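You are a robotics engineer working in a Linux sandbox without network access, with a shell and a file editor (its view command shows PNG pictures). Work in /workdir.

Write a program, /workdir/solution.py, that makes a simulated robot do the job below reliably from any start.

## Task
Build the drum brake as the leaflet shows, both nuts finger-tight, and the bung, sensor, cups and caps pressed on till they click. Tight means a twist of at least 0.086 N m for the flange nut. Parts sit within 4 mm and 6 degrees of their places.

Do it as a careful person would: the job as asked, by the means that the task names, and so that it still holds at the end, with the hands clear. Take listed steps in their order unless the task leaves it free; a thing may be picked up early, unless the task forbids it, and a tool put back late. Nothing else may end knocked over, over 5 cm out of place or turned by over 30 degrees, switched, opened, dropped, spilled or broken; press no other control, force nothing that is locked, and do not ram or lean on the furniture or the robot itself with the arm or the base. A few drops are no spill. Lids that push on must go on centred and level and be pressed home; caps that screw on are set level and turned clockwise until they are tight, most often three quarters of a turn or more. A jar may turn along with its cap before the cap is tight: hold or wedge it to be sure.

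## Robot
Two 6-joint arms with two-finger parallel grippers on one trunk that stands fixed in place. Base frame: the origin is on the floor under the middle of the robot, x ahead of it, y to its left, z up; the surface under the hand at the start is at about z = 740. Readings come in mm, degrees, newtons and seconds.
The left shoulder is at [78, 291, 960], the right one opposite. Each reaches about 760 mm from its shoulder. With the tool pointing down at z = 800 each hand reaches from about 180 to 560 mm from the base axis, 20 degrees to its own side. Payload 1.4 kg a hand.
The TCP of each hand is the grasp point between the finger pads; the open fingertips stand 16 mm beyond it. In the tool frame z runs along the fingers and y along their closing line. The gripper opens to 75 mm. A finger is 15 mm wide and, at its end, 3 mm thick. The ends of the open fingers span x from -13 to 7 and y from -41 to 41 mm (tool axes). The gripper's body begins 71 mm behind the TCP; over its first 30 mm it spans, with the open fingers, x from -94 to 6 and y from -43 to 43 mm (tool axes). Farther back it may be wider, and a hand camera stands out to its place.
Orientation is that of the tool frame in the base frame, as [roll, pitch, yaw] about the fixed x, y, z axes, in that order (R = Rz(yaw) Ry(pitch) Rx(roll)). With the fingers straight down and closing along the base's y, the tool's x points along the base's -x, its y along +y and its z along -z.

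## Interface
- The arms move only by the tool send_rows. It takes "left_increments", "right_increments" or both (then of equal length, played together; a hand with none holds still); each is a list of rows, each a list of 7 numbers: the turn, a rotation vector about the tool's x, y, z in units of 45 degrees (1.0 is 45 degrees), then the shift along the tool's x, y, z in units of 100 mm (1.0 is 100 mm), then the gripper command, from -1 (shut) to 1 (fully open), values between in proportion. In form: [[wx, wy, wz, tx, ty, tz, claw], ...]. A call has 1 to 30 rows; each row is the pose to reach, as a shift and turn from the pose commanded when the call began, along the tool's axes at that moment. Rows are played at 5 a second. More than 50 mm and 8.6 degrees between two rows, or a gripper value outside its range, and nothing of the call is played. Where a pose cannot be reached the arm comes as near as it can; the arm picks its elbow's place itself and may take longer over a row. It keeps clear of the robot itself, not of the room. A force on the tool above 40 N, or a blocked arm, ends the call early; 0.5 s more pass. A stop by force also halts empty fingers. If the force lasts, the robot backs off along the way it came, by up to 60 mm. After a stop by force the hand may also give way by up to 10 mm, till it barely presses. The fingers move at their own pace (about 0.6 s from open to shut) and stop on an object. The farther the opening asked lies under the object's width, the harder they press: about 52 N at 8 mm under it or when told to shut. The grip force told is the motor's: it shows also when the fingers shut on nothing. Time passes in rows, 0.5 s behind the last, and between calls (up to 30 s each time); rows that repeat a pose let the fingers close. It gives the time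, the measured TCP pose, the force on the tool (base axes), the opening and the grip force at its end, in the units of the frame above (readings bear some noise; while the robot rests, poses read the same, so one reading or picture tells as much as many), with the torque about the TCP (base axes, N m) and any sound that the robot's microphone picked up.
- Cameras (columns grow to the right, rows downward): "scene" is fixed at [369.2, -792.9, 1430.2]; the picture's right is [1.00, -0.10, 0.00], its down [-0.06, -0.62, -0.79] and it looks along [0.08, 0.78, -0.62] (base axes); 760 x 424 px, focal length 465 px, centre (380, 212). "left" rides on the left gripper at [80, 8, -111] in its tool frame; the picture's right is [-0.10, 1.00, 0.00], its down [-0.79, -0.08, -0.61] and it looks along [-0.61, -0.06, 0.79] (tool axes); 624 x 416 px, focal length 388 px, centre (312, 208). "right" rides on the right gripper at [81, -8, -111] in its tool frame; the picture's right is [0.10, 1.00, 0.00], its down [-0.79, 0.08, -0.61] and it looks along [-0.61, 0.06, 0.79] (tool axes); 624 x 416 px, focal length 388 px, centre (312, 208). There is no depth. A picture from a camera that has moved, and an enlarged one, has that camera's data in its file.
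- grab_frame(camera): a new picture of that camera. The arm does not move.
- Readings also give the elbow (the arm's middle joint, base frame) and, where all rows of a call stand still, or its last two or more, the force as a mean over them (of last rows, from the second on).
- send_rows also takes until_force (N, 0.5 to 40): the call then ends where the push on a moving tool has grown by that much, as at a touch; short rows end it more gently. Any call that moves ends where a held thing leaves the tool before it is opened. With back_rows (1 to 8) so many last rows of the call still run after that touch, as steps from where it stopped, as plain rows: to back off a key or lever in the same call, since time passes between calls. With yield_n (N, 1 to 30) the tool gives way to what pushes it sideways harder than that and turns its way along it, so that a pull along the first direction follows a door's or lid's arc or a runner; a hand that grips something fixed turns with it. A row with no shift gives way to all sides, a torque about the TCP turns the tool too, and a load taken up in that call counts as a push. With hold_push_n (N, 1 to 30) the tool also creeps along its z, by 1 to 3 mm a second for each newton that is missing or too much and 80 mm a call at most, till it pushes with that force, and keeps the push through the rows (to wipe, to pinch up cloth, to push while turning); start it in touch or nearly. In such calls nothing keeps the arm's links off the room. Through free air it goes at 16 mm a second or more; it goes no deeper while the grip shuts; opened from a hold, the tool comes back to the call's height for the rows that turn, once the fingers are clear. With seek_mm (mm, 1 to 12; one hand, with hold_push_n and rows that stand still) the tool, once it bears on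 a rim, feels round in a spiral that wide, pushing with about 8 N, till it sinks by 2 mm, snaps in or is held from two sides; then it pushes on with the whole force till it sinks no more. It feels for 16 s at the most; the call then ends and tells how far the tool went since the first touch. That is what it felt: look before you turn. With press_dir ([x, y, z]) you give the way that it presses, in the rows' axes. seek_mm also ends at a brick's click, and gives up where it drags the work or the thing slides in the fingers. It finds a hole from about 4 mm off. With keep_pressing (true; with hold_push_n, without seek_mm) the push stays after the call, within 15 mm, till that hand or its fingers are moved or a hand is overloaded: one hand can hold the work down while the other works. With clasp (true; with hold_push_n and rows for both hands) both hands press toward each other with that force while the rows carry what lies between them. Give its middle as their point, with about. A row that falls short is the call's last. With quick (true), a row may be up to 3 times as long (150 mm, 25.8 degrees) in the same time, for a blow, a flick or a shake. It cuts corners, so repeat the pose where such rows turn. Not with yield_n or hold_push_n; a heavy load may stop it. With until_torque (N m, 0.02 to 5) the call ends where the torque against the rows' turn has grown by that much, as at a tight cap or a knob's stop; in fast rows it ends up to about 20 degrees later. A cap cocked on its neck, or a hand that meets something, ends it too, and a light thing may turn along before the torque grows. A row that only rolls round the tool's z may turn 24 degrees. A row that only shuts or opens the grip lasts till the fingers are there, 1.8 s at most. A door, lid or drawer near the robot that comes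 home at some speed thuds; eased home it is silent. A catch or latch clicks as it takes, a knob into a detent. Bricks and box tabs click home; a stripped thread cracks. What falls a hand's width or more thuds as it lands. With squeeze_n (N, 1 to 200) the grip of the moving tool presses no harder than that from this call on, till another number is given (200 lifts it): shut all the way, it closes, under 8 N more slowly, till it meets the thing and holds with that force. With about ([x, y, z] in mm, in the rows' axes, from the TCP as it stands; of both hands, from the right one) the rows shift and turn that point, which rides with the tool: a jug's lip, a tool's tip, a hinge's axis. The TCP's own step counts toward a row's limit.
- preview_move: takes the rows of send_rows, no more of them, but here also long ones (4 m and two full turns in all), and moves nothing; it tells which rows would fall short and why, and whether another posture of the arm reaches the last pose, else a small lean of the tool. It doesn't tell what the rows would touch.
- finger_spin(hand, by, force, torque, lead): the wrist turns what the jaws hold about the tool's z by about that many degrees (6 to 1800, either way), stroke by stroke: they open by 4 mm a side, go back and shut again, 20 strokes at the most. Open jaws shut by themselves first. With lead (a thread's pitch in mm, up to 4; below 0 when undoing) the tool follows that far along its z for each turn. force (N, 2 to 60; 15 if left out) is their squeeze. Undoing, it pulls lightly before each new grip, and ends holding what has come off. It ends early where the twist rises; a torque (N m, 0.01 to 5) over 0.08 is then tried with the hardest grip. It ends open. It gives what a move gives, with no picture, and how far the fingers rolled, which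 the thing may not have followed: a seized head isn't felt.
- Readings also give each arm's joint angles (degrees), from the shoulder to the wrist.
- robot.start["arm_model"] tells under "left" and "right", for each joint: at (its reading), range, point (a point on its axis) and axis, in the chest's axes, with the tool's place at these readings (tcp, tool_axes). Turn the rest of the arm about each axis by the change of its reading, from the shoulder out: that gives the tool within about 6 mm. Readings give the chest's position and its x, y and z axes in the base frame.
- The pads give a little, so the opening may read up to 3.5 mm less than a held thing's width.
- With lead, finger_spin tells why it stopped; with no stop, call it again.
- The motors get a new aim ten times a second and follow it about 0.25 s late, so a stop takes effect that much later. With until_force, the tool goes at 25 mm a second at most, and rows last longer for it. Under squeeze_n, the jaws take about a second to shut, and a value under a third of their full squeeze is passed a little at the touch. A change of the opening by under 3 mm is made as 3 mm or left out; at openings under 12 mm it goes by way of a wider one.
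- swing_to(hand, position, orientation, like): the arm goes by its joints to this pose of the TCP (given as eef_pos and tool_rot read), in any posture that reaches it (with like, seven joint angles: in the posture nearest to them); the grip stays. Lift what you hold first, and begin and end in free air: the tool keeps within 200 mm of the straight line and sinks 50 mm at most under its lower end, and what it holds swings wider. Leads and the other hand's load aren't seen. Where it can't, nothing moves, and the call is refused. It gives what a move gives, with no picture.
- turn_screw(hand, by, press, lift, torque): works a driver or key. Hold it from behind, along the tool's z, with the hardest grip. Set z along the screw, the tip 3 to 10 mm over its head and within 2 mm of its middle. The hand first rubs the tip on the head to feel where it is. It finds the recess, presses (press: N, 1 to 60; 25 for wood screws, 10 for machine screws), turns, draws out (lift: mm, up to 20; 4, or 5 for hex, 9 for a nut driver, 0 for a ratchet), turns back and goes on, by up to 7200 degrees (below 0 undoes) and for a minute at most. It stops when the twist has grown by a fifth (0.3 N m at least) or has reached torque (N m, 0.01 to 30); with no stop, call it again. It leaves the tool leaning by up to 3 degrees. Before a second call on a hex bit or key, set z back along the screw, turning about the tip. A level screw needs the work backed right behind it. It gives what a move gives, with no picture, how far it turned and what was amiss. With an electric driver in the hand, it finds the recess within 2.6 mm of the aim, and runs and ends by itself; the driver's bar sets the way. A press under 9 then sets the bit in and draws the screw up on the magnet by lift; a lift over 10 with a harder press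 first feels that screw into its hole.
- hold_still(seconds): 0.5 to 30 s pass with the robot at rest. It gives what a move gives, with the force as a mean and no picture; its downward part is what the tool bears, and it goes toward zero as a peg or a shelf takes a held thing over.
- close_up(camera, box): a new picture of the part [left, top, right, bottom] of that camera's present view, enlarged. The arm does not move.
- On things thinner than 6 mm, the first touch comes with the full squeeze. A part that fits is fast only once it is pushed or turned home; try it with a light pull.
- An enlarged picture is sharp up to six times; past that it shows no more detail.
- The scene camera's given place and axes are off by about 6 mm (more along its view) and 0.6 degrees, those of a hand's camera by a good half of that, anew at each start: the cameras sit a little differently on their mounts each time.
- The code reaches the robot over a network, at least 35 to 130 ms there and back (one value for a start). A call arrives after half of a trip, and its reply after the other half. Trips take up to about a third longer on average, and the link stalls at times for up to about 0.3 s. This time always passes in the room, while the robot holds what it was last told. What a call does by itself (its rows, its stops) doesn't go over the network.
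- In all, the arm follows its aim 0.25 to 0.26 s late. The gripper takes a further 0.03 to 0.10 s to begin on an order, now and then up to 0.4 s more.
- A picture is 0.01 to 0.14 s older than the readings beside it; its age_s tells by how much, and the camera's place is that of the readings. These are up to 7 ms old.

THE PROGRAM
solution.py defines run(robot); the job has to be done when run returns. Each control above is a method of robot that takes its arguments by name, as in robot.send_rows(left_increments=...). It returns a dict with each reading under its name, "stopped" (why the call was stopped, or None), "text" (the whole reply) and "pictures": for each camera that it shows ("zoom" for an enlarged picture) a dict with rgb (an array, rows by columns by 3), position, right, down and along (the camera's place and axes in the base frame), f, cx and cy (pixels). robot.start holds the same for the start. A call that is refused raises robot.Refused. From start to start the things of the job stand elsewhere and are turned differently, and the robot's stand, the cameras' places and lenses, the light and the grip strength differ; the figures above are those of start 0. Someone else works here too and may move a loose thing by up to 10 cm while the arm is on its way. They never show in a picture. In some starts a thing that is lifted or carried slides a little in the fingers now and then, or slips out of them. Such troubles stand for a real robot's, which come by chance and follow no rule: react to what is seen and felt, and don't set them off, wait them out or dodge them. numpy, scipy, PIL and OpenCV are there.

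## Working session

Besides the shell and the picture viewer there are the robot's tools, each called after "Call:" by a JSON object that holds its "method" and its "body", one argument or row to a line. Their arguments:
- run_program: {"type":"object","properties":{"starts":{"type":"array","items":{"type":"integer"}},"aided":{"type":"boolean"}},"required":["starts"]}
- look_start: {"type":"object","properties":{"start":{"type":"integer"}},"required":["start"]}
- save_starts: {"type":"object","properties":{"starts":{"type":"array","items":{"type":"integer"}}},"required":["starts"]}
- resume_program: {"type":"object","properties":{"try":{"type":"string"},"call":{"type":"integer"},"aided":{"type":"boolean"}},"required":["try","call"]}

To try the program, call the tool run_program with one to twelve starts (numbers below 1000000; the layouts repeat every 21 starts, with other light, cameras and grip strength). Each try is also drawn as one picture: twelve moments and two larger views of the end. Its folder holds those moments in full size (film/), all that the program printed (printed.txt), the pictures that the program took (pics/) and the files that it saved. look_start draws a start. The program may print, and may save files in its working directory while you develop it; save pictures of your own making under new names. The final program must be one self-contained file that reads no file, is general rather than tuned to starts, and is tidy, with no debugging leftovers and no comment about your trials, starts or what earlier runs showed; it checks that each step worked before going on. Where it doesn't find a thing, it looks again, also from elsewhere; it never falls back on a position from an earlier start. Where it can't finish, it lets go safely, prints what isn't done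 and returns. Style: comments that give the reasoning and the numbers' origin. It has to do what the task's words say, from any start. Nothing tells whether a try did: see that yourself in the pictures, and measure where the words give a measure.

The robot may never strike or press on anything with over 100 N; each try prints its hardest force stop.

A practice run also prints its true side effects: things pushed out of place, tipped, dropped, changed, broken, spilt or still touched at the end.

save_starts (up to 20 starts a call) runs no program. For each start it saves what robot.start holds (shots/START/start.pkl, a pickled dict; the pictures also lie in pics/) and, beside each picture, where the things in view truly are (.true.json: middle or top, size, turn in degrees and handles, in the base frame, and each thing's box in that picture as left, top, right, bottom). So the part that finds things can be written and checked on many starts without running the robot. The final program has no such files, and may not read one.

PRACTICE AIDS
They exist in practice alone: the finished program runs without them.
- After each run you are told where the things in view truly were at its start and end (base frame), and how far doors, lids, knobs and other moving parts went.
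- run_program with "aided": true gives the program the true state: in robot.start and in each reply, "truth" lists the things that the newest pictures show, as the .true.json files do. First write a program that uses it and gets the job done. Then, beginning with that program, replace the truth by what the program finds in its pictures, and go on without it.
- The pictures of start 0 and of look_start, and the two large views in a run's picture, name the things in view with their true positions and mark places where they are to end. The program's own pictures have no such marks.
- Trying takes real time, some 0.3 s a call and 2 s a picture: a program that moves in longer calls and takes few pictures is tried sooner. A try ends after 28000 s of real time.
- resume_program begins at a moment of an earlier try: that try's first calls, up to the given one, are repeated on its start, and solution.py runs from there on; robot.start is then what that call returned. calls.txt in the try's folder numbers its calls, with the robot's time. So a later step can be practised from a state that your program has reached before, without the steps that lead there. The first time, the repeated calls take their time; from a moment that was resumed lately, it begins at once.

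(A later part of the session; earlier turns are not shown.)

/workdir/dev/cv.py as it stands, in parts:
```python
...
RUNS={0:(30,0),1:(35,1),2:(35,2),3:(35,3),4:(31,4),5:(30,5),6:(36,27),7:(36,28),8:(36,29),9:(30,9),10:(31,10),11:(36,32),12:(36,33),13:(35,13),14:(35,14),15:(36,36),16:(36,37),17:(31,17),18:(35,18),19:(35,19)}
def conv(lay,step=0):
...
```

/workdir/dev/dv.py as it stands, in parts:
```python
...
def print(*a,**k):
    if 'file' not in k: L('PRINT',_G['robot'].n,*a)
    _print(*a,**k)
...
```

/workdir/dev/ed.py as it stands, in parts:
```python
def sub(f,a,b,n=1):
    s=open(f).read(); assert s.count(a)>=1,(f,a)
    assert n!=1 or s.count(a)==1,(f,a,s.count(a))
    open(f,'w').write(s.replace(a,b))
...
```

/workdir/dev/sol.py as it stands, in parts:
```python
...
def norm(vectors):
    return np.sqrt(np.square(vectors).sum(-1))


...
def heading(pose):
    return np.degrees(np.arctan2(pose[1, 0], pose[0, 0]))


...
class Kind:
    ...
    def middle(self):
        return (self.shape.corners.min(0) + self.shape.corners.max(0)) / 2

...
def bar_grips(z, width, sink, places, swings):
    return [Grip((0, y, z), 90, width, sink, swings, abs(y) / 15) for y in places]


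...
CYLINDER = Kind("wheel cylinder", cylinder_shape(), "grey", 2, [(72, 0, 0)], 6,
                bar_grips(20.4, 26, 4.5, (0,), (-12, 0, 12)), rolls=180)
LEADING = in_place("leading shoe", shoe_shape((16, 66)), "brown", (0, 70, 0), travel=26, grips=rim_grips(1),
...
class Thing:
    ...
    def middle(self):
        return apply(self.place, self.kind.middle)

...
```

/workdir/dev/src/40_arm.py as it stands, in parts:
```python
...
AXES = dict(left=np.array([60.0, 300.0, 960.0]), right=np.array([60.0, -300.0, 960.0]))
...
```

```bash
cd /workdir/dev; cat src/70_job.py
```

```text
# ---------------------------------------------------------------- the job

ATTEMPTS = 14        # at one step; a part that has fallen on its head needs five of them
DOWN = 3.2           # a seated part may seem this high; one that is caught on a pin or rim is 6 mm high or more
ON_THREAD = 9.0      # a nut that stands on its stud's thread is 6.5 mm high
PITCH = 1.25         # of the M8 studs
LAST_ROLL = -108.0   # where a stroke on a nut ends, just short of the wrist's limit
TIGHT = 0.22         # N m: the task's 0.086, the wrist's friction of up to 0.07, and some to spare


def spin_pose(arm, nut, tilt, roll):
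    """The tool's pose on a nut at this place, with the fingertips well above its flange."""
    x, y, _ = nut[:3, 3] - AXES[arm.side]
    return (shift(*nut[:3, 3] + 9 * UP) @ turn(z=np.degrees(np.arctan2(y, x))) @ turn(y=-tilt) @ turn(z=roll)
            @ turn(y=180) @ shift(z=-14))


def strokes_for(arms, stud):
    """The arm, its tilt and its strokes' span for a nut on this stud.

    Strokes by a multiple of 60 degrees meet the flats again. The wrist stands 44 mm beside the tool's axis, so that long
    ones take more reach. The pads put up with a lean of a few degrees."""
    for tilt, span, arm in product(range(16), (180, 120, 60), arms):
        if (tilt <= 2 or span == 60) and all(arm.strain(spin_pose(arm, stud, tilt, LAST_ROLL + roll)) < np.inf
                                             for roll in range(0, span + 1, 15)):
            return arm, tilt, span
    raise Mishap("its stud is out of reach")


class Job:
    """Moves the parts and builds the brake."""

    def __init__(self, robot):
        self.scene = Scene(robot)
        self.finder = Finder(self.scene)
        self.plan = None   # the latest one

    # ------------------------------------------------------------ taking and leaving

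    def go(self, arm, goal):
        self.scene.use(arm)
        if not arm.travel(goal):
            self.scene.failures.append(goal)
            raise Mishap("the hand didn't get there")

    def pick(self, thing, plan):
        """Takes a part and lifts it, unless it lies so far from where it was believed that the plan no longer holds."""
        scene, arm, grasp, self.plan = self.scene, plan.arm, plan.grasp, plan

        def goal(lift, out=1):
            return shift(*plan.way_in * out + lift * UP) @ thing.pose @ plan.first @ grasp.tool

        def give_up(reason):
            if thing.holder:
                thing.pose, thing.holder, arm.load = thing.place @ inv(plan.first), None, None
            scene.failures.append(goal(0, 0))
            arm.open_to(plan.openings[0])
            for lift in (3, above):
                arm.glide(goal(lift), 10)
            self.finder.lose(thing, True)
            raise Mishap(reason)

        def check(quality):
            if quality < SEEN:
                self.finder.mirages.append((thing.kind, thing.middle))
                self.finder.lose(thing, False)
                raise Mishap("it isn't where it was seen")

        arm.set_width(plan.openings[0])
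        above = thing.corners[:, 2].max() + 6 - apply(goal(0), FINGER_SIDE)[:, 2].min()
        self.go(arm, goal(above + 12) @ shift(z=-22))   # back along the tool, so that a tilted camera has it in view
        check(scene.look(arm, [thing], thing.corners, NUDGED))
        if norm(thing.corners - apply(plan.start, thing.kind.shape.corners)).max() > 12:
            return False
        arm.glide(goal(above))
        check(scene.look(arm, [thing], thing.corners, NUDGED) + 0.1)   # the fingers now hide some of it
        arm.settle(goal(above), 3, 4)
        for out in (1, 0) if plan.way_in.any() else (0,):
            if arm.glide(arm.steady(goal(0.5, out), 1), 5, until_force=TOUCH) and arm.short_of(goal(0, out)) > 3.5:
                give_up("something is in the fingers' way")
        arm.settle(goal(0, 0), 2, 0.9)
        arm.open_to(0)
        if not -4.5 < arm.width - grasp.grip.width < 2:
            give_up("the fingers didn't get hold of it")
        # The fingers have pushed it into line; along them it is where it was seen.
        point, start, plan.start = grasp.grip.point, arm.tool, thing.pose
        held = apply(inv(start) @ thing.pose @ plan.first, point) * (1, 0, 1)
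        thing.restart(shift(*held - apply(inv(grasp.tool), point)) @ inv(grasp.tool), 1, 0.3, 1, 0.7, 1, 0.7)
        thing.holder, arm.load, arm.gripped = arm, thing, arm.width
        for lift, step in ((2, 10), (40, 20)) if plan.way_out.any() else ((40, 20),):
            raised = shift(*plan.way_out + lift * UP) @ start
            if arm.glide(raised, step, until_force=PULL) and arm.short_of(raised) > 12:
                give_up("it is stuck")
        scene.look(arm, [thing], thing.corners, SLID)
        return True

    def release(self, thing, plan, fall):
        arm, place = plan.arm, thing.place
        self.scene.belief.tie(thing.rows, thing.slope(), spread(0.5, 0.5, 0.7, 1, 1, 0.5))
        thing.pose, thing.holder, arm.load = shift(z=-fall) @ place @ inv(plan.last), None, None
        thing.belief.tie(thing.rows, thing.belief.widen(thing.rows, carry(plan.last)), np.zeros((6, 6)))
        arm.open_to(plan.openings[1])
        arm.glide(shift(z=45) @ arm.tool, 15)

    def set_down(self, thing, plan):
        """Stands a held part on the table. The touch tells the height better than the arm does."""
        scene, arm = self.scene, plan.arm

        def goal(lift):
            return shift(z=lift) @ plan.goal @ plan.last @ inv(thing.pose)

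        self.go(arm, goal(20))
        scene.look(arm, [scene.plate, thing], None, SLID)
        arm.glide(goal(6), 8)
        arm.glide(arm.steady(goal(-10), 1), 4, until_force=6)
        self.release(thing, plan, 0)
        thing.restart(levelled(thing.pose, plan.goal), 3, 3, 0.3, 0.2, 0.2, 3)
        scene.look(arm, [thing], thing.corners)

    # ------------------------------------------------------------ fitting

    def carriers(self, kind, seat):
        """The seated parts whose pins it goes onto, each with its pin's place in the plate's frame."""
        return [(thing, np.array([x, y, seat[2] + kind.travel])) for carrier, x, y in kind.pegs
                for thing in self.scene.things if thing.kind is carrier and norm(np.subtract((x, y), seat[:2])) < kind.size]

    def seat_of(self, kind, seat):
        """Where a part belongs: as in the leaflet, but following the pins that it goes onto."""
        plate, pose = self.scene.plate.pose, shift(*seat)
        pins = [(pin, apply(inv(plate) @ thing.pose, pin - thing.seat)) for thing, pin in self.carriers(kind, seat)]
        if pins:
            drawn, found = (np.array(points) * (1, 1, 0) for points in zip(*pins))
            lines = [complex(*(points[-1] - points[0])[:2]) for points in (drawn, found)]
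            yaw = np.angle(lines[1] * lines[0].conjugate(), deg=True)
            pose = shift(*found.mean(0)) @ turn(z=yaw) @ shift(*-drawn.mean(0)) @ pose
        return plate @ pose

    def sits(self, thing, seat, height):
        """Whether all of a part is within the task's 4 mm of its seat, no higher than this, and level. For a small one,
        its axis tells."""
        kind, off = thing.kind, inv(self.seat_of(thing.kind, seat)) @ thing.pose
        points = kind.shape.corners if kind.size > 20 else np.outer((0, 2), kind.middle)
        misses = [apply(off @ turned, points) - points for turned in kind.turns(360)]
        return ((kind.size < 20 or lean(off) < 4)
                and any(norm(miss[:, :2]).max() < 4 and np.abs(miss[:, 2]).max() < height for miss in misses))

    def push_home(self, thing):
        """Presses on a part's top with the shut fingers. Tells whether it clicked."""
        scene, arm = self.scene, self.scene.arm
        rot = shift(*-arm.tool[:3, 3]) @ arm.tool
        tip = min(apply(rot, FINGER_SIDE), key=lambda point: point[2])

        def goal(lift):
            return shift(*apply(thing.pose, (0, 0, 2 * thing.kind.middle[2])) - tip + lift * UP) @ rot

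        arm.open_to(18 if thing.kind is CUP else 0)   # a cup's rim is pressed on both sides of the pin
        arm.glide(goal(8))
        scene.look(arm, [scene.plate, thing], thing.corners)
        arm.glide(goal(-2), 3)
        clicked = arm.press()
        arm.glide(goal(30), 15)
        return clicked

    def screw_home(self, thing, seat):
        """Spins a nut that stands on its stud down, stroke by stroke, till it is tight on its seat."""
        scene, trim = self.scene, np.zeros(3)
        arm, tilt, span = strokes_for(scene.arms, self.seat_of(NUT, seat))

        def height():
            return (thing.pose - self.seat_of(NUT, seat))[2, 3]

        def goal(roll, lift=0.0):
            return spin_pose(arm, shift(z=max(height(), 0) + lift) @ self.seat_of(NUT, seat), tilt, roll)

        def rolled():
            return stance_of(arm.side, arm.tool @ inv(arm.bend))[5]

        def roll_to(last, step, **options):
            rolls = np.linspace(rolled(), last, int(np.ceil(abs(last - rolled()) / step)) + 1)[1:]
            return arm.send([shift(*trim) @ pose_of(arm.side, arm.stance_for(goal(roll))) for roll in (*rolls, last)],
                            quick=step > ROW_TURN, **options)

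        def resists():
            """A stop may come from the joints' friction, so the twist is read at rest. It grows by 0.02 N m a degree."""
            for _ in range(4):
                if rolled() > LAST_ROLL - 2:
                    arm.send([arm.command @ turn(z=4)] * 3)
                if arm.twist > TIGHT:
                    return True
            return False

        first = LAST_ROLL + span
        arm.set_width(23)
        self.go(arm, goal(first, 20))
        scene.look(arm, [scene.plate, thing], thing.corners)
        arm.glide(goal(first), 5, until_force=TOUCH)
        trim += (arm.command - arm.reading)[:3, 3]
        for stroke in range(1, 10 * 360 // span):   # it takes six turns
            trim += np.clip(0.5 * (goal(first) - arm.tool)[:3, 3], -1.5, 1.5)
            arm.open_to(0)
            if arm.width < 10.5:
                raise Mishap("the fingers have ridden up on it")
            near = height() < 1 + PITCH * span / 360
            tight = near and stroke > 1 and arm.twist > TIGHT / 2 and resists()
            for _ in range(12):
                if tight or rolled() < LAST_ROLL + 10 or not roll_to(LAST_ROLL, 7 if near else 15, until_torque=0.13):
                    break
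                tight = resists()
            arm.open_to(23)
            turned = first - rolled()
            thing.pose = shift(z=-min(PITCH * turned / 360, max(height(), 0))) @ thing.pose @ turn(z=-turned)
            thing.doubt(0.05, 0.05, 0.2, 0.05, 0.05, 10)
            if not tight:
                roll_to(first, 15)
            if near or tight or stroke * span % 360 == 0:
                scene.look(arm, [scene.plate, thing], thing.corners)
            if tight:
                break
        arm.glide(shift(z=30) @ arm.tool, 10)
        thing.fast = tight and height() < 2.5
        if not thing.fast and height() < 4:   # too far down the thread to be taken off
            raise Mishap("it isn't tight yet")

    def put(self, thing, plan, seat):
        """Lowers a held part onto its seat by eye, presses it home if it is to click, and lets it go."""
        scene, arm, kind = self.scene, plan.arm, thing.kind
        carriers = list(dict.fromkeys(thing for thing, _ in self.carriers(kind, seat)))
        trim = np.zeros(3)

        def height():
            return (thing.place - self.seat_of(kind, seat))[2, 3]

        def miss():
            return (thing.place - self.seat_of(kind, seat))[:3, 3] * (1, 1, 0)

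        def goal(lift):
            """Down among the pins, the hand isn't swung about for a small part's lean."""
            tool = shift(z=lift) @ self.seat_of(kind, seat) @ plan.last @ inv(thing.pose)
            within = 90 if kind.size < 20 and height() < kind.travel - 2 else np.degrees(0.4 / kind.size)
            return arm.steady(tool, within, thing.pose[:3, 3])

        def look():
            points = np.r_[thing.corners, apply(self.seat_of(kind, seat) @ plan.last, kind.shape.corners)]
            return scene.look(arm, [scene.plate, *carriers, thing], points, SLID)

        def has_room():
            width, last = plan.grasp.grip.width, goal(kind.drop)
            return (arm.strain(last, 4, 5) < np.inf
                    and clearance(last, Site(scene, thing, plan.goal, True).points, width, width + 2) > -1)

        def sinks():
            """Works it down its pins, pushing with no more than about 13 N. Tells whether it got there."""
            arm.glide(goal(kind.drop + 2), 6, until_force=12)
            for _ in range(3):
                arm.wriggle(goal(max(kind.drop, height() - 7) - 2), 0.8, 6, 0.5, thing.middle)
                look()
                down = kind.clicks or height() < kind.drop + 3
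                if down and (norm(miss()) < 1.5 or kind.screws) or norm(miss()) > 5:
                    break
                arm.ease()
            return down and norm(miss()) < 3.5

        for carrier in carriers:   # they have some play
            carrier.doubt(0.3, 0.3, 0.05, 0.05, 0.05, 0.3)
        self.go(arm, goal(kind.travel + 16))
        arm.sounds = ""
        scene.look(arm, [scene.plate, *carriers, thing], None, SLID)
        for attempt in range(7):
            arm.glide(goal(kind.travel + 4), 8)
            if look() < 0.3 or not has_room():
                raise Mishap("it has slid too far in the fingers")
            arm.wriggle(shift(*trim) @ goal(kind.travel - 5), 1 + 0.2 * attempt, 9)
            look()
            if height() > kind.travel - 2 and not (kind.clicks and norm(miss()) < 0.9):
                trim -= np.clip(0.4 * miss(), -1.5, 1.5)   # on its way down, the arm strays the same way each time
            elif norm(miss()) < 5 and (kind.clicks and height() < 6 or sinks()):
                break
            if height() < kind.travel - 2:
                arm.glide(shift(z=kind.travel + 6 - height()) @ arm.tool, 8, until_force=PULL)
            arm.glide(goal(kind.travel + 14), 8)
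        else:
            scene.failures.append(goal(kind.drop))
            raise Mishap("it doesn't go onto its seat")
        thing.fast = kind.clicks and arm.press(28)
        arm.ease()
        look()
        self.release(thing, plan, 0 if kind.fastens and not thing.fast else height())
        seen = look() > 0.55
        if seen and kind.clicks and not thing.fast and self.sits(thing, seat, kind.travel):
            thing.fast = self.push_home(thing)
        if not (thing.fast or seen and self.sits(thing, seat, ON_THREAD if kind.screws else DOWN) or self.finder.confirm(thing, SLID)):
            self.finder.lose(thing, True)
            raise Mishap("it didn't stay on its seat")

    # ------------------------------------------------------------ step by step

    def loose(self, kind):
        return [thing for thing in self.scene.things if thing.kind is kind and not thing.seat]

    def empty_hand(self):
        """Puts down what is still held after a mishap, or takes note that it has fallen."""
        for thing in [thing for thing in self.scene.things if thing.holder]:
            if thing.holder.load:
                self.set_down(thing, plan_retreat(self.scene, thing, self.plan))
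            else:
                self.finder.lose(thing, True)

    def advance(self, kind, seat):
        """Makes the next move that brings a part of this kind nearer to this seat."""
        scene, goal = self.scene, shift(z=kind.drop) @ self.seat_of(kind, seat)
        plans = [(plan_step(scene, thing, goal), thing) for thing in self.loose(kind)]
        # What has fallen on the plate may be in the way, so it goes first.
        plan, thing = min([one for one in plans if one[0]], default=(None, None),
                          key=lambda one: (not scene.on_plate(one[1].middle), one[0].cost))
        if not plan:
            plan, thing = plan_way_out(scene, plans[0][1])
        if not plan:   # it may have been seen wrongly
            self.finder.mirages.append((kind, thing.middle))
            self.finder.lose(thing, True)
            raise Mishap("there is no way to take it")
        if self.pick(thing, plan):
            if plan.goal is goal:
                self.put(thing, plan, seat)
            else:
                self.set_down(thing, plan)

    def fit(self, kind, seat):
        """Brings a part of this kind to this seat, whatever happens on the way. Tells whether it worked."""
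        for _ in range(ATTEMPTS):
            try:
                self.empty_hand()
                if not self.loose(kind) and kind not in self.finder.clues:
                    self.finder.look_for(kind)
                for lost in list(self.finder.clues):
                    self.finder.look_for(lost)
                for thing in self.loose(kind):
                    if kind.screws and self.sits(thing, seat, ON_THREAD):
                        self.screw_home(thing, seat)
                    if thing.fast if kind.fastens else self.sits(thing, seat, DOWN):
                        thing.seat = seat
                        return True
                if not self.loose(kind):
                    break
                self.advance(kind, seat)
            except Mishap as mishap:
                print(f"{kind.name}: {mishap}")
        return False

    def open_steps(self):
        done = [(thing.kind, thing.seat) for thing in self.scene.things]
        return [(kind, seat) for kind in STEPS for seat in kind.seats if (kind, seat) not in done]

    def build(self):
        """Takes the steps in their order, as far as they work."""
        self.finder.find_plate()
        self.finder.survey()
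        for kind, seat in self.open_steps():
            if not self.fit(kind, seat):
                raise Mishap(f"the {kind.name} couldn't be fitted")

    def withdraw(self):
        """Leaves the hands empty and clear of the work."""
        arm = self.scene.arm
        with suppress(Mishap):
            self.empty_hand()
        with suppress(Mishap):
            if arm.load:
                arm.load = None
                arm.open_to(arm.width + 10)
            self.scene.park(arm)


def run(robot):
    job = Job(robot)
    try:
        job.build()
    except Mishap as mishap:
        print(f"Stopped: {mishap}.")
    finally:
        job.withdraw()
    left = [kind.name for kind, _ in job.open_steps()]
    print(f"Not fitted: {', '.join(left)}." if left else "The brake is built.")
```

```bash
cd /workdir/dev; cat p7.py p8.py cv.py ed.py; cat dv.py; cat lg.py; nproc
```

```text
from cv import *
for lay in map(int,sys.argv[1:]):
    job=conv(lay); sc=job.scene; P=sc.plate.pose
    t0=time.time(); line='%.1f %.1f'%tuple(a.offset[3] for a in sc.arms)
    for k,seat in ALL:
        ts=[t for t in sc.things if t.kind is k and not t.seat]
        if not ts: line+=' |'+k.name[:5]+' missing'; continue
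        goal=P@shift(*seat)@shift(z=k.drop)
        p,t=min(((plan_step(sc,t,goal),t) for t in ts),key=lambda x:x[0].cost if x[0] else 99)
        nm=' |'+k.name.split()[-1 if 'spring ' in k.name or 'cap' in k.name else 0][:3]; l=''
        st=lambda p,x:p.arm.excess(p.arm.stance_for(x@p.grasp.tool))
        if p and p.goal is not goal:
            l+=' %s%d>'%(p.arm.side[0],round(180-lean(p.grasp.tool)))+('(%d)'%st(p,p.start@p.first))*int(st(p,p.start@p.first)>-5); t.pose=p.goal; p=plan_step(sc,t,goal)
        if p:
            l+=' %s%d c%.0f'%(p.arm.side[0],round(180-lean(p.grasp.tool)),p.cost)+('!' if p.goal is not goal else '')+('(%d)'%st(p,p.start@p.first))*int(st(p,p.start@p.first)>-5)+('[%d]'%st(p,shift(z=k.travel)@goal@p.last))*int(st(p,shift(z=k.travel)@goal@p.last)>-5)
        else: l+=' NONE(%d,%d,%d)'%(*t.pose[:2,3],heading(t.pose))
        if '(' in l or '[' in l or '!' in l or p.cost>7: line+=nm+l
        t.pose=P@shift(*seat); t.seat=seat
    sp=[strokes_for(sc.arms,P@shift(*s)) for s in NUT.seats]
    print(lay,'%.0fs'%(time.time()-t0),line,'NUT',*['%s%d/%d'%(a.side[0],t,s) for a,t,s in sp],flush=True)
from cv import *
job=conv(7); sc=job.scene; P=sc.plate.pose
for off in map(float,sys.argv[1:]):
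    job=conv(7); sc=job.scene
    for a in sc.arms: a.offset[3]=off; a.offset[4:]=0
    line='%.0f'%off
    for k,seat in ALL:
        t=[t for t in sc.things if t.kind is k and not t.seat][0]
        goal=P@shift(*seat)@shift(z=k.drop)
        site=Site(sc,t,goal,True); best=(np.inf,None,None)
        for arm in sc.arms:
            for g in sorted(grasps_of(k,False),key=lambda g:g.cost):
                if g.cost>=best[0]: break
                o=site.options(arm,g)
                if o:
                    b=site.best(o,g,best[0]-g.cost)
                    if b[1] is not None: best=(b[0]+g.cost,arm,g,b[1])
        line+=' |'+k.name.split()[-1 if 'spring ' in k.name or 'cap' in k.name else 0][:3]
        line+=' %s%d c%.0f[%d]'%(best[1].side[0],round(180-lean(best[2].tool)),best[0],best[1].excess(best[1].stance_for(shift(z=k.travel)@goal@best[3]@best[2].tool))) if best[1] else ' NONE'
        t.pose=P@shift(*seat); t.seat=seat
    sp=[strokes_for(sc.arms,P@shift(*s)) for s in NUT.seats]
    print(line,'NUT',*['%s%d/%d'%(a.side[0],t,s) for a,t,s in sp],flush=True)
"""old checkpoints, moved into the true frame, for planning with the new arm model"""
from ck import *
RUNS={0:(30,0),1:(35,1),2:(35,2),3:(35,3),4:(31,4),5:(30,5),6:(36,27),7:(36,28),8:(36,29),9:(30,9),10:(31,10),11:(36,32),12:(36,33),13:(35,13),14:(35,14),15:(36,36),16:(36,37),17:(31,17),18:(35,18),19:(35,19)}
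def conv(lay,step=0):
    run,s=RUNS[lay]; job=load(run,s,step); sc=job.scene
    if not hasattr(sc,'failures'): sc.failures=[]
    T=shift(535,40,768)@inv(sc.plate.pose); T=levelled(T,np.eye(4))
    for t in sc.things: t.pose=T@t.pose
    for a in sc.arms:
        a.offset=np.r_[0,.3,0,a.offset[1:4].sum()-.4,a.offset[4:]]; a.bend=shift(-.8,0,-4.4)
    return job
def sub(f,a,b,n=1):
    s=open(f).read(); assert s.count(a)>=1,(f,a)
    assert n!=1 or s.count(a)==1,(f,a,s.count(a))
    open(f,'w').write(s.replace(a,b))
def span(f,a,b,new):
    s=open(f).read(); i=s.index(a); j=s.index(b,i) if b else len(s); open(f,'w').write(s[:i]+new+s[j:])
G,K,V,A,S,P,J=['/workdir/dev/src/'+x+'.py' for x in('10_geo','20_parts','30_vision','40_arm','50_scene','60_plan','70_job')]
# ---- dev tail: logging, overlays, checkpoints
import os as _os, io as _io, sys as _sys
np.set_printoptions(suppress=True,precision=1,linewidth=220,floatmode='fixed')
_log=open('log.txt','w')
def L(*a): print(*a,file=_log,flush=True)
_KINDS={k.name:k for k in STEPS+[TRAY,PLATE,DISH]}
class _P(_pk.Pickler):
    def persistent_id(s,o):
        if isinstance(o,Kind): return 'K'+o.name
        if isinstance(o,Rec): return 'R'
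        if isinstance(o,type) and globals().get(o.__name__) is o and o.__module__==__name__: return 'C'+o.__name__
class _U(_pk.Unpickler):
    def persistent_load(s,i): return _G['robot'] if i=='R' else globals()[i[1:]] if i[0]=='C' else _KINDS[i[1:]]
_G={}
def ckpt(job,step):
    for a in job.scene.arms: a.lens.layers={}
    with open('ck_%03d.pkl'%_G['robot'].n,'wb') as f: _P(f).dump((job,step))
    L('#### ckpt call',_G['robot'].n,'step',step,'t',_G['robot'].t,'cpu %.0f'%_time.process_time(),'rss',_rss())
def _rss():
    import resource; return resource.getrusage(0).ru_maxrss//1000
def _wrap(cls,name,after=None,before=None):
    f=getattr(cls,name)
    def g(s,*a,**k):
        b=before(s,*a,**k) if before else None
        r=f(s,*a,**k)
        if after: after(s,r,b,*a,**k)
        return r
    setattr(cls,name,g)
def _meas(s,q,b,arm,pic,thing,*a,**k):
    d=to_twist(inv(b[0])@inv(arm.camera)@thing.place); d[:3]=thing.place[:3,:3]@d[:3]
    L('    see',thing.kind.name[:10],'q%.2f'%q,*(('moved',d) if np.abs(d).max()>.7 else ()))
    if not hasattr(pic,'img'): pic.img=(255*(pic.rgb/255.)**.7).astype(np.uint8); pic.num=_G['robot'].n
    if q:
        for x,y in np.round(Edges(pic,thing.kind.shape,inv(arm.camera)@thing.place,b[1],350).pixels).astype(int): pic.img[y,x]=(0,255,255) if thing.kind is PLATE else (255,0,255)
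    cv2.imwrite('o_%04d.jpg'%pic.num,pic.img[...,::-1],[1,92])
_wrap(Scene,'measure',_meas,lambda s,arm,pic,thing,*a,**k:(inv(arm.camera)@thing.place,s.around(arm,thing.middle,thing.kind.size,thing)))
def _sent(s,r,b,aim,**k):
    t=_G['robot'].last['text']
    extra=[l for l in t.split('\n') if not l.startswith(('left_','right_','left joints','right joints','chest','time_s','truth','stop')) and l.strip()]
    k={x:y for x,y in k.items() if x!='press_dir' and 'incre' not in x}
    _G['last']='f%s w%.1f'%(s.force,s.width)+(' STOP '+str(r)[:110] if r else '')+(' '+str(k) if k else '')+(' TEXT '+' | '.join(extra)[:400] if extra else '')
    if not _G.get('in'): L(_G['robot'].n,' send',s.side[0],s.tool[:3,3],'r%.0f tw%.2f'%(s.joints[5],s.twist),_G['last'])
_wrap(Arm,'act',_sent)
def _in(s,*a,**k): _G['in']=1; return s.tool
def _went(name):
    def after(s,r,b,goal,*a,**k):
        _G['in']=0; L(_G['robot'].n,'',name,s.side[0],'by',goal[:3,3]-b[:3,3],'miss',s.tool[:3,3]-goal[:3,3],'%.1f'%norm(to_twist(inv(goal)@s.tool)[3:]),_G['last'])
    return after
for _n in ('glide','travel','wriggle'): _wrap(Arm,_n,_went(_n),_in)
def _looked(s,r,b,arm,things,*a,**k):
    j=_G.get('job'); t=things[-1]
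    if j and _G.get('seat') and t.kind is _G['seat'][0] and s.plate in things:
        p=inv(j.seat_of(*_G['seat']))@t.place
        p=min((p@x for x in t.kind.turns(1)),key=lambda p:abs(heading(p))); L('      OFF',to_twist(p))
_wrap(Scene,'look',_looked)
_pm=plan_step
def plan_step(scene,thing,last):
    p=_pm(scene,thing,last); first=thing.pose
    L('plan',thing.kind.name,first[:3,3],'%.0f %.0f'%(heading(first),lean(first)),'NONE' if not p else '%s cost %.1f lean %.0f w%.0f in %.0f out %.0f'%(p.arm.side,p.cost,180-lean(p.grasp.tool),p.grasp.grip.width,norm(p.way_in),norm(p.way_out)),'' if not p else (stance_of(p.arm.side,first@p.first@p.grasp.tool)[3:],stance_of(p.arm.side,p.goal@p.last@p.grasp.tool)[3:]),p and p.openings,'RELAY %s'%p.goal[:2,3] if p and p.goal is not last else '')
    return p
_print=print
def print(*a,**k):
    if 'file' not in k: L('PRINT',_G['robot'].n,*a)
    _print(*a,**k)
def _took(s,t,b,one): L('FOUND',t.kind.name,t.middle,'%.0f %.0f'%(heading(t.pose),lean(t.pose)),'score %.2f'%one.score,'rough'*one.rough)
_wrap(Finder,'take',_took)
_wrap(Finder,'confirm',lambda s,r,b,t,m:L('CONFIRM',t.kind.name,r,t.middle,'%.0f %.0f'%(heading(t.pose),lean(t.pose))))
_wrap(Finder,'look_for',lambda s,r,b,k:L('LOOKED for',k.name,r,'calls',_G['robot'].n-b[0],'cpu %.0f'%(_time.process_time()-b[1])),lambda s,k:(_G['robot'].n,_time.process_time()))
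_wrap(Job,'push_home',lambda s,r,b,t:L('PUSH_HOME',r))
_ALL=[(k,s) for k in STEPS for s in k.seats]
class _Done(BaseException): pass
def _fitting(job,kind,seat):
    i=_ALL.index((kind,seat)); ckpt(job,i); _G['job']=job; _G['seat']=kind,seat; _G['step']=i
    if i>=LAST: raise _Done
    L('=====',i,kind.name)
def _fitted(job,ok,b,kind,seat):
    L('=====',ok,[to_twist(inv(job.scene.plate.pose@shift(*x.seat))@x.pose) for x in job.scene.things if x.seat==seat and x.kind is kind])
_wrap(Job,'fit',_fitted,_fitting)
_run=run
def run(robot):
    global Job
    robot=_G['robot']=Rec(robot)
    if RESUME:
        job,first=_U(open(RESUME,'rb')).load(); robot.n=int(RESUME.split('_')[-1][:-4])
        Finder.find_plate=Finder.survey=lambda s:None
        Job.__new__=lambda *a:job; Job.__init__=lambda *a:None
    try: _run(robot)
    except _Done: pass
    except Exception:
        import traceback; L(traceback.format_exc()); print(traceback.format_exc()[-700:])
    L('#### end call',robot.n,'t',robot.t,'cpu %.0f'%_time.process_time(),'rss',_rss())
"""lg.py RUN START [from_step [to_step]] [-v]: condensed log"""
import sys,glob,re
v='-v' in sys.argv; a=[x for x in sys.argv[1:] if x!='-v']
d=glob.glob('/workdir/runs/%03d_start%s'%(int(a[0]),a[1]))[0]
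lo=int(a[2]) if len(a)>2 else -1; hi=int(a[3]) if len(a)>3 else (lo if len(a)>2 else 99); step=-1
for l in open(d+'/log.txt'):
    m=re.match(r'===== (\d+) ',l)
    if m: step=int(m[1])
    if not lo<=step<=hi: continue
    l=re.sub(r' +',' ',l.rstrip()).replace('[ ','[')
    l=re.sub(r'STOP stopped in (row \d+) \(\w+ hand\): (the force on the tool|the) ',r'STOP \1 ',l); l=re.sub(r'; the commanded pose.*?(?= \{|$)','',l)
    if v or re.search(r'=====|plan|PRINT|FOUND|CONFIRM|LOOKED|PUSH|DROP|TEXT|STOP|Error|OFF|wriggle',l): print(l[:260 if 'TEXT' in l else 170])
2
```

```bash
cd /workdir/dev; python3 - <<'E'
from ed import *
sub(K,"bar_grips(20.4, 26, 4.5, (0,), (-12, 0, 12))","bar_grips(20.4, 26, 4.5, (0,), (-20, -10, 0, 10, 20))")
E
python3 build.py; cat build.py; cat ck.py; time python3 p8.py -7 -6 -4 0 4 7
```

```text
2090 lines
"""build.py [tail.py]  -> solution.py (src/*.py + optional dev tail)"""
import glob,sys
text=''.join(open(f).read() for f in sorted(glob.glob('/workdir/dev/src/*.py')))
open('/workdir/dev/sol.py','w').write(text)
if len(sys.argv)>1:
    if sys.argv[1]!='final':
        for t in sys.argv[1:]: text+='\n\n'+open('/workdir/dev/'+t).read()
    open('/workdir/solution.py','w').write(text)
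print(len(text.split('\n')),'lines')
"""loads a checkpoint with the current sol.py"""
import sys,glob,pickle,sol
from rp import *
sys.modules['solution']=sol
_K={k.name:k for k in STEPS+[TRAY,PLATE,DISH]}
class U(pickle.Unpickler):
    def persistent_load(s,i): return None if i=='R' else getattr(sol,i[1:]) if i[0]=='C' else _K[i[1:]]
def cks(run,start): return sorted(glob.glob('/workdir/runs/%03d_start%d/ck_*.pkl'%(run,start)),key=lambda f:int(f.split('_')[-1][:-4]))
def load(run,start,step):
    for f in cks(run,start):
        job,s=U(open(f,'rb')).load()
        if s==step: return job
ALL=[(k,s) for k in STEPS for s in k.seats]
-7 |sen l20 c2[-17] |bun l28 c3[-29] |anc l16 c1[-15] |whe l55 c29[0] |lea l20 c2[-23] |tra r28 c4[-19] |cov l16 c3[-16] |fla l16 c1[-32] |fla l20 c1[-33] |hol l28 c7[-2] |hol r36 c10[-3] |cup l24 c3[-24] |cup r32 c6[-12] |paw l28 c4[-9] |han r36 c8[-12] |str l25 c3[-36] |red l40 c13[-8] |blu l20 c3[-25] |cap l36 c10[-25] |cap r40 c12[-12] NUT l5/60 l8/60
-6 |sen l20 c1[-25] |bun l24 c3[-18] |anc l16 c1[-23] |whe l44 c18[-1] |lea l20 c2[-31] |tra r24 c4[-11] |cov l16 c3[-24] |fla l16 c1[-39] |fla l16 c1[-24] |hol l28 c6[-12] |hol r36 c9[-12] |cup l24 c3[-32] |cup r40 c5[-9] |paw l28 c4[-18] |han r36 c7[-20] |str l25 c3[-43] |red l40 c12[-17] |blu l20 c3[-32] |cap l32 c8[-15] |cap r40 c12[-20] NUT l3/60 l6/60
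-4 |sen l16 c1[-21] |bun l20 c2[-15] |anc l12 c1[-28] |whe l25 c4[-10] |lea l16 c1[-30] |tra r20 c3[-11] |cov l12 c2[-28] |fla l12 c1[-37] |fla l16 c1[-37] |hol l20 c3[-9] |hol r28 c6[-4] |cup l20 c2[-20] |cup r28 c3[-15] |paw l24 c3[-15] |han r32 c5[-18] |str l27 c2[-31] |red l36 c10[-16] |blu l16 c3[-30] |cap l28 c7[-14] |cap l40 c10[-16] NUT l0/60 l3/60
0 |sen l16 c0[-43] |bun l20 c1[-36] |anc l4 c0[-28] |whe l23 c3[-31] |lea l12 c1[-37] |tra r16 c2[-18] |cov l4 c2[-29] |fla l8 c1[-41] |fla l12 c1[-40] |hol l16 c2[-17] |hol r24 c3[-17] |cup l16 c1[-24] |cup r20 c2[-30] |paw l20 c1[-21] |han r28 c3[-22] |str l25 c2[-41] |red l32 c7[-22] |blu l12 c2[-34] |cap l24 c5[-21] |cap l36 c8[-20] NUT l0/180 l0/60
4 |sen l12 c0[-32] |bun l16 c1[-25] |anc l4 c0[-35] |whe l23 c3[-38] |lea l12 c1[-44] |tra r16 c1[-25] |cov l4 c2[-36] |fla l4 c1[-33] |fla l8 c1[-32] |hol l16 c1[-24] |hol r24 c3[-24] |cup l16 c1[-32] |cup r16 c2[-31] |paw l20 c1[-28] |han r24 c3[-11] |str l20 c2[-21] |red l28 c6[-13] |blu l12 c2[-41] |cap l28 c5[-14] |cap l32 c6[-9] NUT l0/180 l0/180
7 |sen l12 c0[-33] |bun l16 c1[-25] |anc l4 c0[-36] |whe l23 c3[-39] |lea l12 c1[-45] |tra r16 c1[-25] |cov l4 c2[-37] |fla l4 c1[-33] |fla l8 c1[-32] |hol l16 c1[-24] |hol r24 c3[-24] |cup l16 c1[-32] |cup r16 c2[-32] |paw l20 c1[-29] |han r24 c3[-11] |str l20 c2[-21] |red l28 c6[-12] |blu l12 c2[-42] |cap l28 c5[-14] |cap l32 c6[-9] NUT l0/180 l0/60
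real	0m50.912s
user	1m2.306s
sys	0m0.111s
```

```bash
cd /workdir/dev; cat > q1.py <<'E'
from cv import *
for lay in sorted(RUNS):
    job=conv(lay); sc=job.scene
    far=[(min(norm((t.middle-AXES[s])[:2]) for s in AXES),t) for t in sc.things if t.kind.seats]
    far.sort(key=lambda x:-x[0])
    print(lay,'off',*['%.1f'%a.offset[3] for a in sc.arms],'|',*['%s %.0f (%.0f,%.0f,%.0f)'%(t.kind.name[:8],d,*t.middle[:2],heading(t.pose)) for d,t in far[:3]])
E
python3 q1.py
```

```text
0 off -2.6 -2.1 | handbrak 650 (703,389,98) pawl 614 (668,383,97) red spri 581 (640,-270,1)
1 off 1.6 -1.3 | red spri 700 (760,-274,4) handbrak 639 (691,400,89) blue spr 631 (690,-282,170)
2 off 3.8 -1.4 | handbrak 667 (715,429,109) pawl 628 (676,419,108) red spri 592 (652,-324,28)
3 off 3.5 -0.5 | red spri 665 (724,-255,7) blue spr 599 (658,-266,146) handbrak 553 (608,371,93)
4 off 1.8 -2.6 | handbrak 605 (647,448,119) blue spr 602 (660,-250,154) leading  584 (628,167,-24)
5 off 0.7 2.5 | red spri 668 (724,-223,23) handbrak 589 (636,424,98) hold-dow 589 (640,-198,1)
6 off 0.1 -3.7 | blue spr 611 (657,-174,8) handbrak 528 (578,403,90) leading  517 (575,260,-6)
7 off 1.0 1.4 | blue spr 594 (654,-319,154) red spri 588 (631,-160,3) handbrak 566 (602,462,123)
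8 off 1.0 2.7 | red spri 671 (728,-232,178) hold-dow 562 (621,-255,1) handbrak 547 (591,432,110)
9 off -2.0 -1.0 | handbrak 622 (666,440,125) pawl 590 (637,423,124) red spri 558 (617,-343,175)
10 off 4.1 2.1 | handbrak 632 (683,410,109) pawl 599 (650,401,109) red spri 584 (644,-291,170)
11 off -0.7 -0.8 | red spri 601 (660,-331,155) handbrak 541 (598,357,86) blue spr 511 (571,-273,170)
12 off 6.5 -3.3 | handbrak 685 (739,392,91) pawl 652 (705,397,90) strut 584 (637,388,-1)
13 off 2.3 0.8 | handbrak 636 (687,403,95) pawl 604 (655,403,96) red spri 584 (644,-323,178)
14 off -1.9 -3.8 | red spri 593 (653,-296,164) handbrak 549 (597,415,102) hold-dow 539 (596,-356,-0)
15 off 3.6 2.1 | handbrak 603 (660,365,65) red spri 602 (657,-224,176) hold-dow 588 (647,-319,-0)
16 off -0.2 5.4 | red spri 701 (760,-252,154) handbrak 536 (594,352,81) blue spr 535 (594,-320,171)
17 off -1.7 4.2 | red spri 633 (693,-289,169) hold-dow 562 (622,-293,2) handbrak 561 (617,361,92)
18 off 2.2 2.3 | handbrak 643 (695,401,100) pawl 610 (662,395,99) red spri 556 (615,-319,1)
19 off 0.7 -0.2 | handbrak 570 (623,392,65) red spri 564 (620,-230,177) hold-dow 559 (615,-367,-0)
```

```bash
cd /workdir/dev; ls /workdir/runs | tail -20; python3 lg.py 36 37 16 | head -60
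```

```text
034_start19
035_start1
035_start13
035_start14
035_start16
035_start18
035_start19
035_start2
035_start3
036_start27
036_start28
036_start29
036_start32
036_start33
036_start36
036_start37
037_start37
038_start37
039_start37
040_start37
===== 16 red spring
plan red spring [741.3 -272.0 740.0] 152 0 right cost 11.7 lean 52 w64 in 0 out 0 (array([45.9, -27.7, -24.2]), array([34.1, -42.0, -44.6])) (75, 75) RELAY [360.0 0.0]
777 glide r by [23.6 -16.2 -16.7] miss [7.7 -0.3 26.8] 5.2 f[-28.9 -1.7 17.7] w74.2 STOP row 4 passed its limit at 40 N (the readings are from after the
PRINT 778 red spring: it isn't where it was seen
FOUND red spring [725.4 -280.8 745.8] 152 0 score 0.39
 OFF [174.7 -299.0 -49.2 0.0 -0.1 -26.7]
 OFF [174.9 -297.8 -49.2 0.0 -0.1 -26.8]
CONFIRM red spring True [741.6 -279.5 745.5] 151 0
LOOKED for red spring True calls 8 cpu 1
plan red spring [741.6 -279.6 739.8] 151 0 right cost 11.8 lean 52 w64 in 0 out 0 (array([46.0, -27.7, -24.0]), array([34.1, -42.0, -44.6])) (75, 75) RELAY [360.0 0.0]
PRINT 790 red spring: it isn't where it was seen
FOUND red spring [738.6 -278.0 745.8] 151 0 score 0.65
 OFF [177.0 -298.1 -49.0 0.1 -0.1 -26.6]
 OFF [175.9 -296.3 -49.1 0.1 -0.1 -26.5]
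CONFIRM red spring True [742.8 -278.0 745.6] 152 0
LOOKED for red spring True calls 13 cpu 16
plan red spring [742.8 -278.0 739.9] 152 0 right cost 12.0 lean 52 w64 in 0 out 0 (array([46.0, -27.6, -24.1]), array([33.7, -42.3, -45.2])) (75, 75) RELAY [360.0 0.0]
PRINT 807 red spring: it isn't where it was seen
809 travel r by [-121.7 -20.7 65.8] miss [111.5 17.4 -85.6] 40.3 f[-12.1 -2.4 -1.9] w74.9 STOP row 2 passed its limit at 40 N (the readings are from after the
FOUND red spring [743.4 -278.4 745.8] 152 0 score 0.65
 OFF [176.0 -298.3 -48.9 0.1 -0.1 -26.5]
 OFF [175.9 -298.0 -48.9 0.1 -0.1 -26.6]
CONFIRM red spring True [742.8 -279.7 745.8] 152 0
LOOKED for red spring True calls 13 cpu 15
plan red spring [742.8 -279.7 740.0] 152 0 right cost 11.9 lean 52 w64 in 0 out 0 (array([46.1, -27.4, -23.8]), array([34.1, -42.0, -44.6])) (75, 75) RELAY [360.0 0.0]
PRINT 824 red spring: it isn't where it was seen
FOUND red spring [733.1 -277.1 745.8] 150 0 score 0.66
 OFF [176.5 -295.5 -48.8 0.1 -0.1 -26.2]
 OFF [165.7 -293.9 -49.2 0.4 -0.1 -25.1]
CONFIRM red spring True [732.8 -275.2 745.5] 153 0
LOOKED for red spring True calls 14 cpu 16
plan red spring [732.8 -275.2 739.7] 153 0 right cost 10.6 lean 52 w64 in 0 out 0 (array([46.6, -26.3, -23.1]), array([34.1, -42.0, -44.6])) (75, 75) RELAY [360.0 0.0]
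PRINT 842 red spring: it isn't where it was seen
FOUND red spring [738.4 -277.2 745.8] 151 0 score 0.65
 OFF [176.8 -297.2 -48.9 0.1 -0.1 -26.3]
 OFF [175.9 -295.8 -49.0 0.1 -0.1 -26.2]
CONFIRM red spring True [743.0 -277.4 745.7] 152 0
LOOKED for red spring True calls 13 cpu 18
plan red spring [743.0 -277.4 739.9] 152 0 right cost 12.0 lean 52 w64 in 0 out 0 (array([46.1, -27.4, -23.8]), array([33.7, -42.3, -45.2])) (75, 75) RELAY [360.0 0.0]
PRINT 859 red spring: it isn't where it was seen
FOUND red spring [715.7 -274.6 745.8] 153 0 score 0.38
 OFF [172.3 -296.1 -49.0 0.1 -0.1 -25.9]
 OFF [172.7 -295.5 -48.9 0.1 -0.1 -26.1]
CONFIRM red spring True [739.7 -277.0 745.7] 152 0
LOOKED for red spring True calls 6 cpu 1
plan red spring [739.7 -277.0 739.9] 152 0 right cost 11.6 lean 52 w64 in 0 out 0 (array([46.1, -27.2, -23.6]), array([34.1, -42.0, -44.6])) (75, 75) RELAY [360.0 0.0]
868 glide r by [17.9 -6.3 -23.8] miss [8.5 -1.1 27.9] 7.1 f[0.2 0.5 -2.7] w74.9 STOP row 4 passed its limit at 46 N (the readings are from after the
870 glide r by [6.2 -1.0 -17.8] miss [-13.3 -1.1 -3.5] 0.6 f[-7.7 -0.8 -1.5] w74.9 STOP row 4 passed its limit at 40 N (the readings are from after the
871 glide r by [8.9 0.5 -0.5] miss [-20.4 -2.4 -22.1] 2.6 f[-2.9 0.0 -2.2] w74.9 STOP row 3 passed its limit at 40 N (the readings are from after the
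872 glide r by [15.8 1.7 13.0] miss [-16.5 -5.5 -17.8] 2.4 f[0.3 0.1 -3.0] w74.9 STOP row 3 passed its limit at 40 N (the readings are from after the
873 glide r by [13.5 3.3 13.3] miss [-9.3 -2.9 -7.4] 1.4 f[-2.0 0.0 1.8] w74.6 STOP row 3 passed its limit at 40 N (the readings are from after the
874 glide r by [11.4 3.1 10.3] miss [-8.9 -2.4 -10.7] 1.5 f[-1.3 0.1 -1.6] w74.9 STOP row 2 passed its limit at 40 N (the readings are from after the
875 glide r by [20.3 5.5 6.9] miss [-19.5 -4.2 -5.1] 1.9 f[-18.9 -2.4 -0.1] w74.6 STOP row 2 changed by as much as was asked {'until_force': 9.0}
877 glide r by [18.9 4.8 6.8] miss [-20.1 -5.7 -9.8] 2.0 f[4.9 0.9 -1.7] w74.9 STOP row 2 passed its limit at 40 N (the readings are from after the
878 glide r by [20.1 5.7 21.4] miss [-23.3 -3.9 -18.0] 1.6 f[5.5 1.6 -1.6] w74.9 STOP row 4 passed its limit at 40 N (the readings are from after the
PRINT 878 red spring: something is in the fingers' way
FOUND red spring [738.8 -275.8 745.8] 150 0 score 0.66
 OFF [171.7 -294.4 -48.8 0.1 -0.1 -28.1]
 OFF [174.1 -295.8 -49.0 0.1 -0.1 -27.2]
CONFIRM red spring False [741.2 -277.3 745.7] 151 0
```

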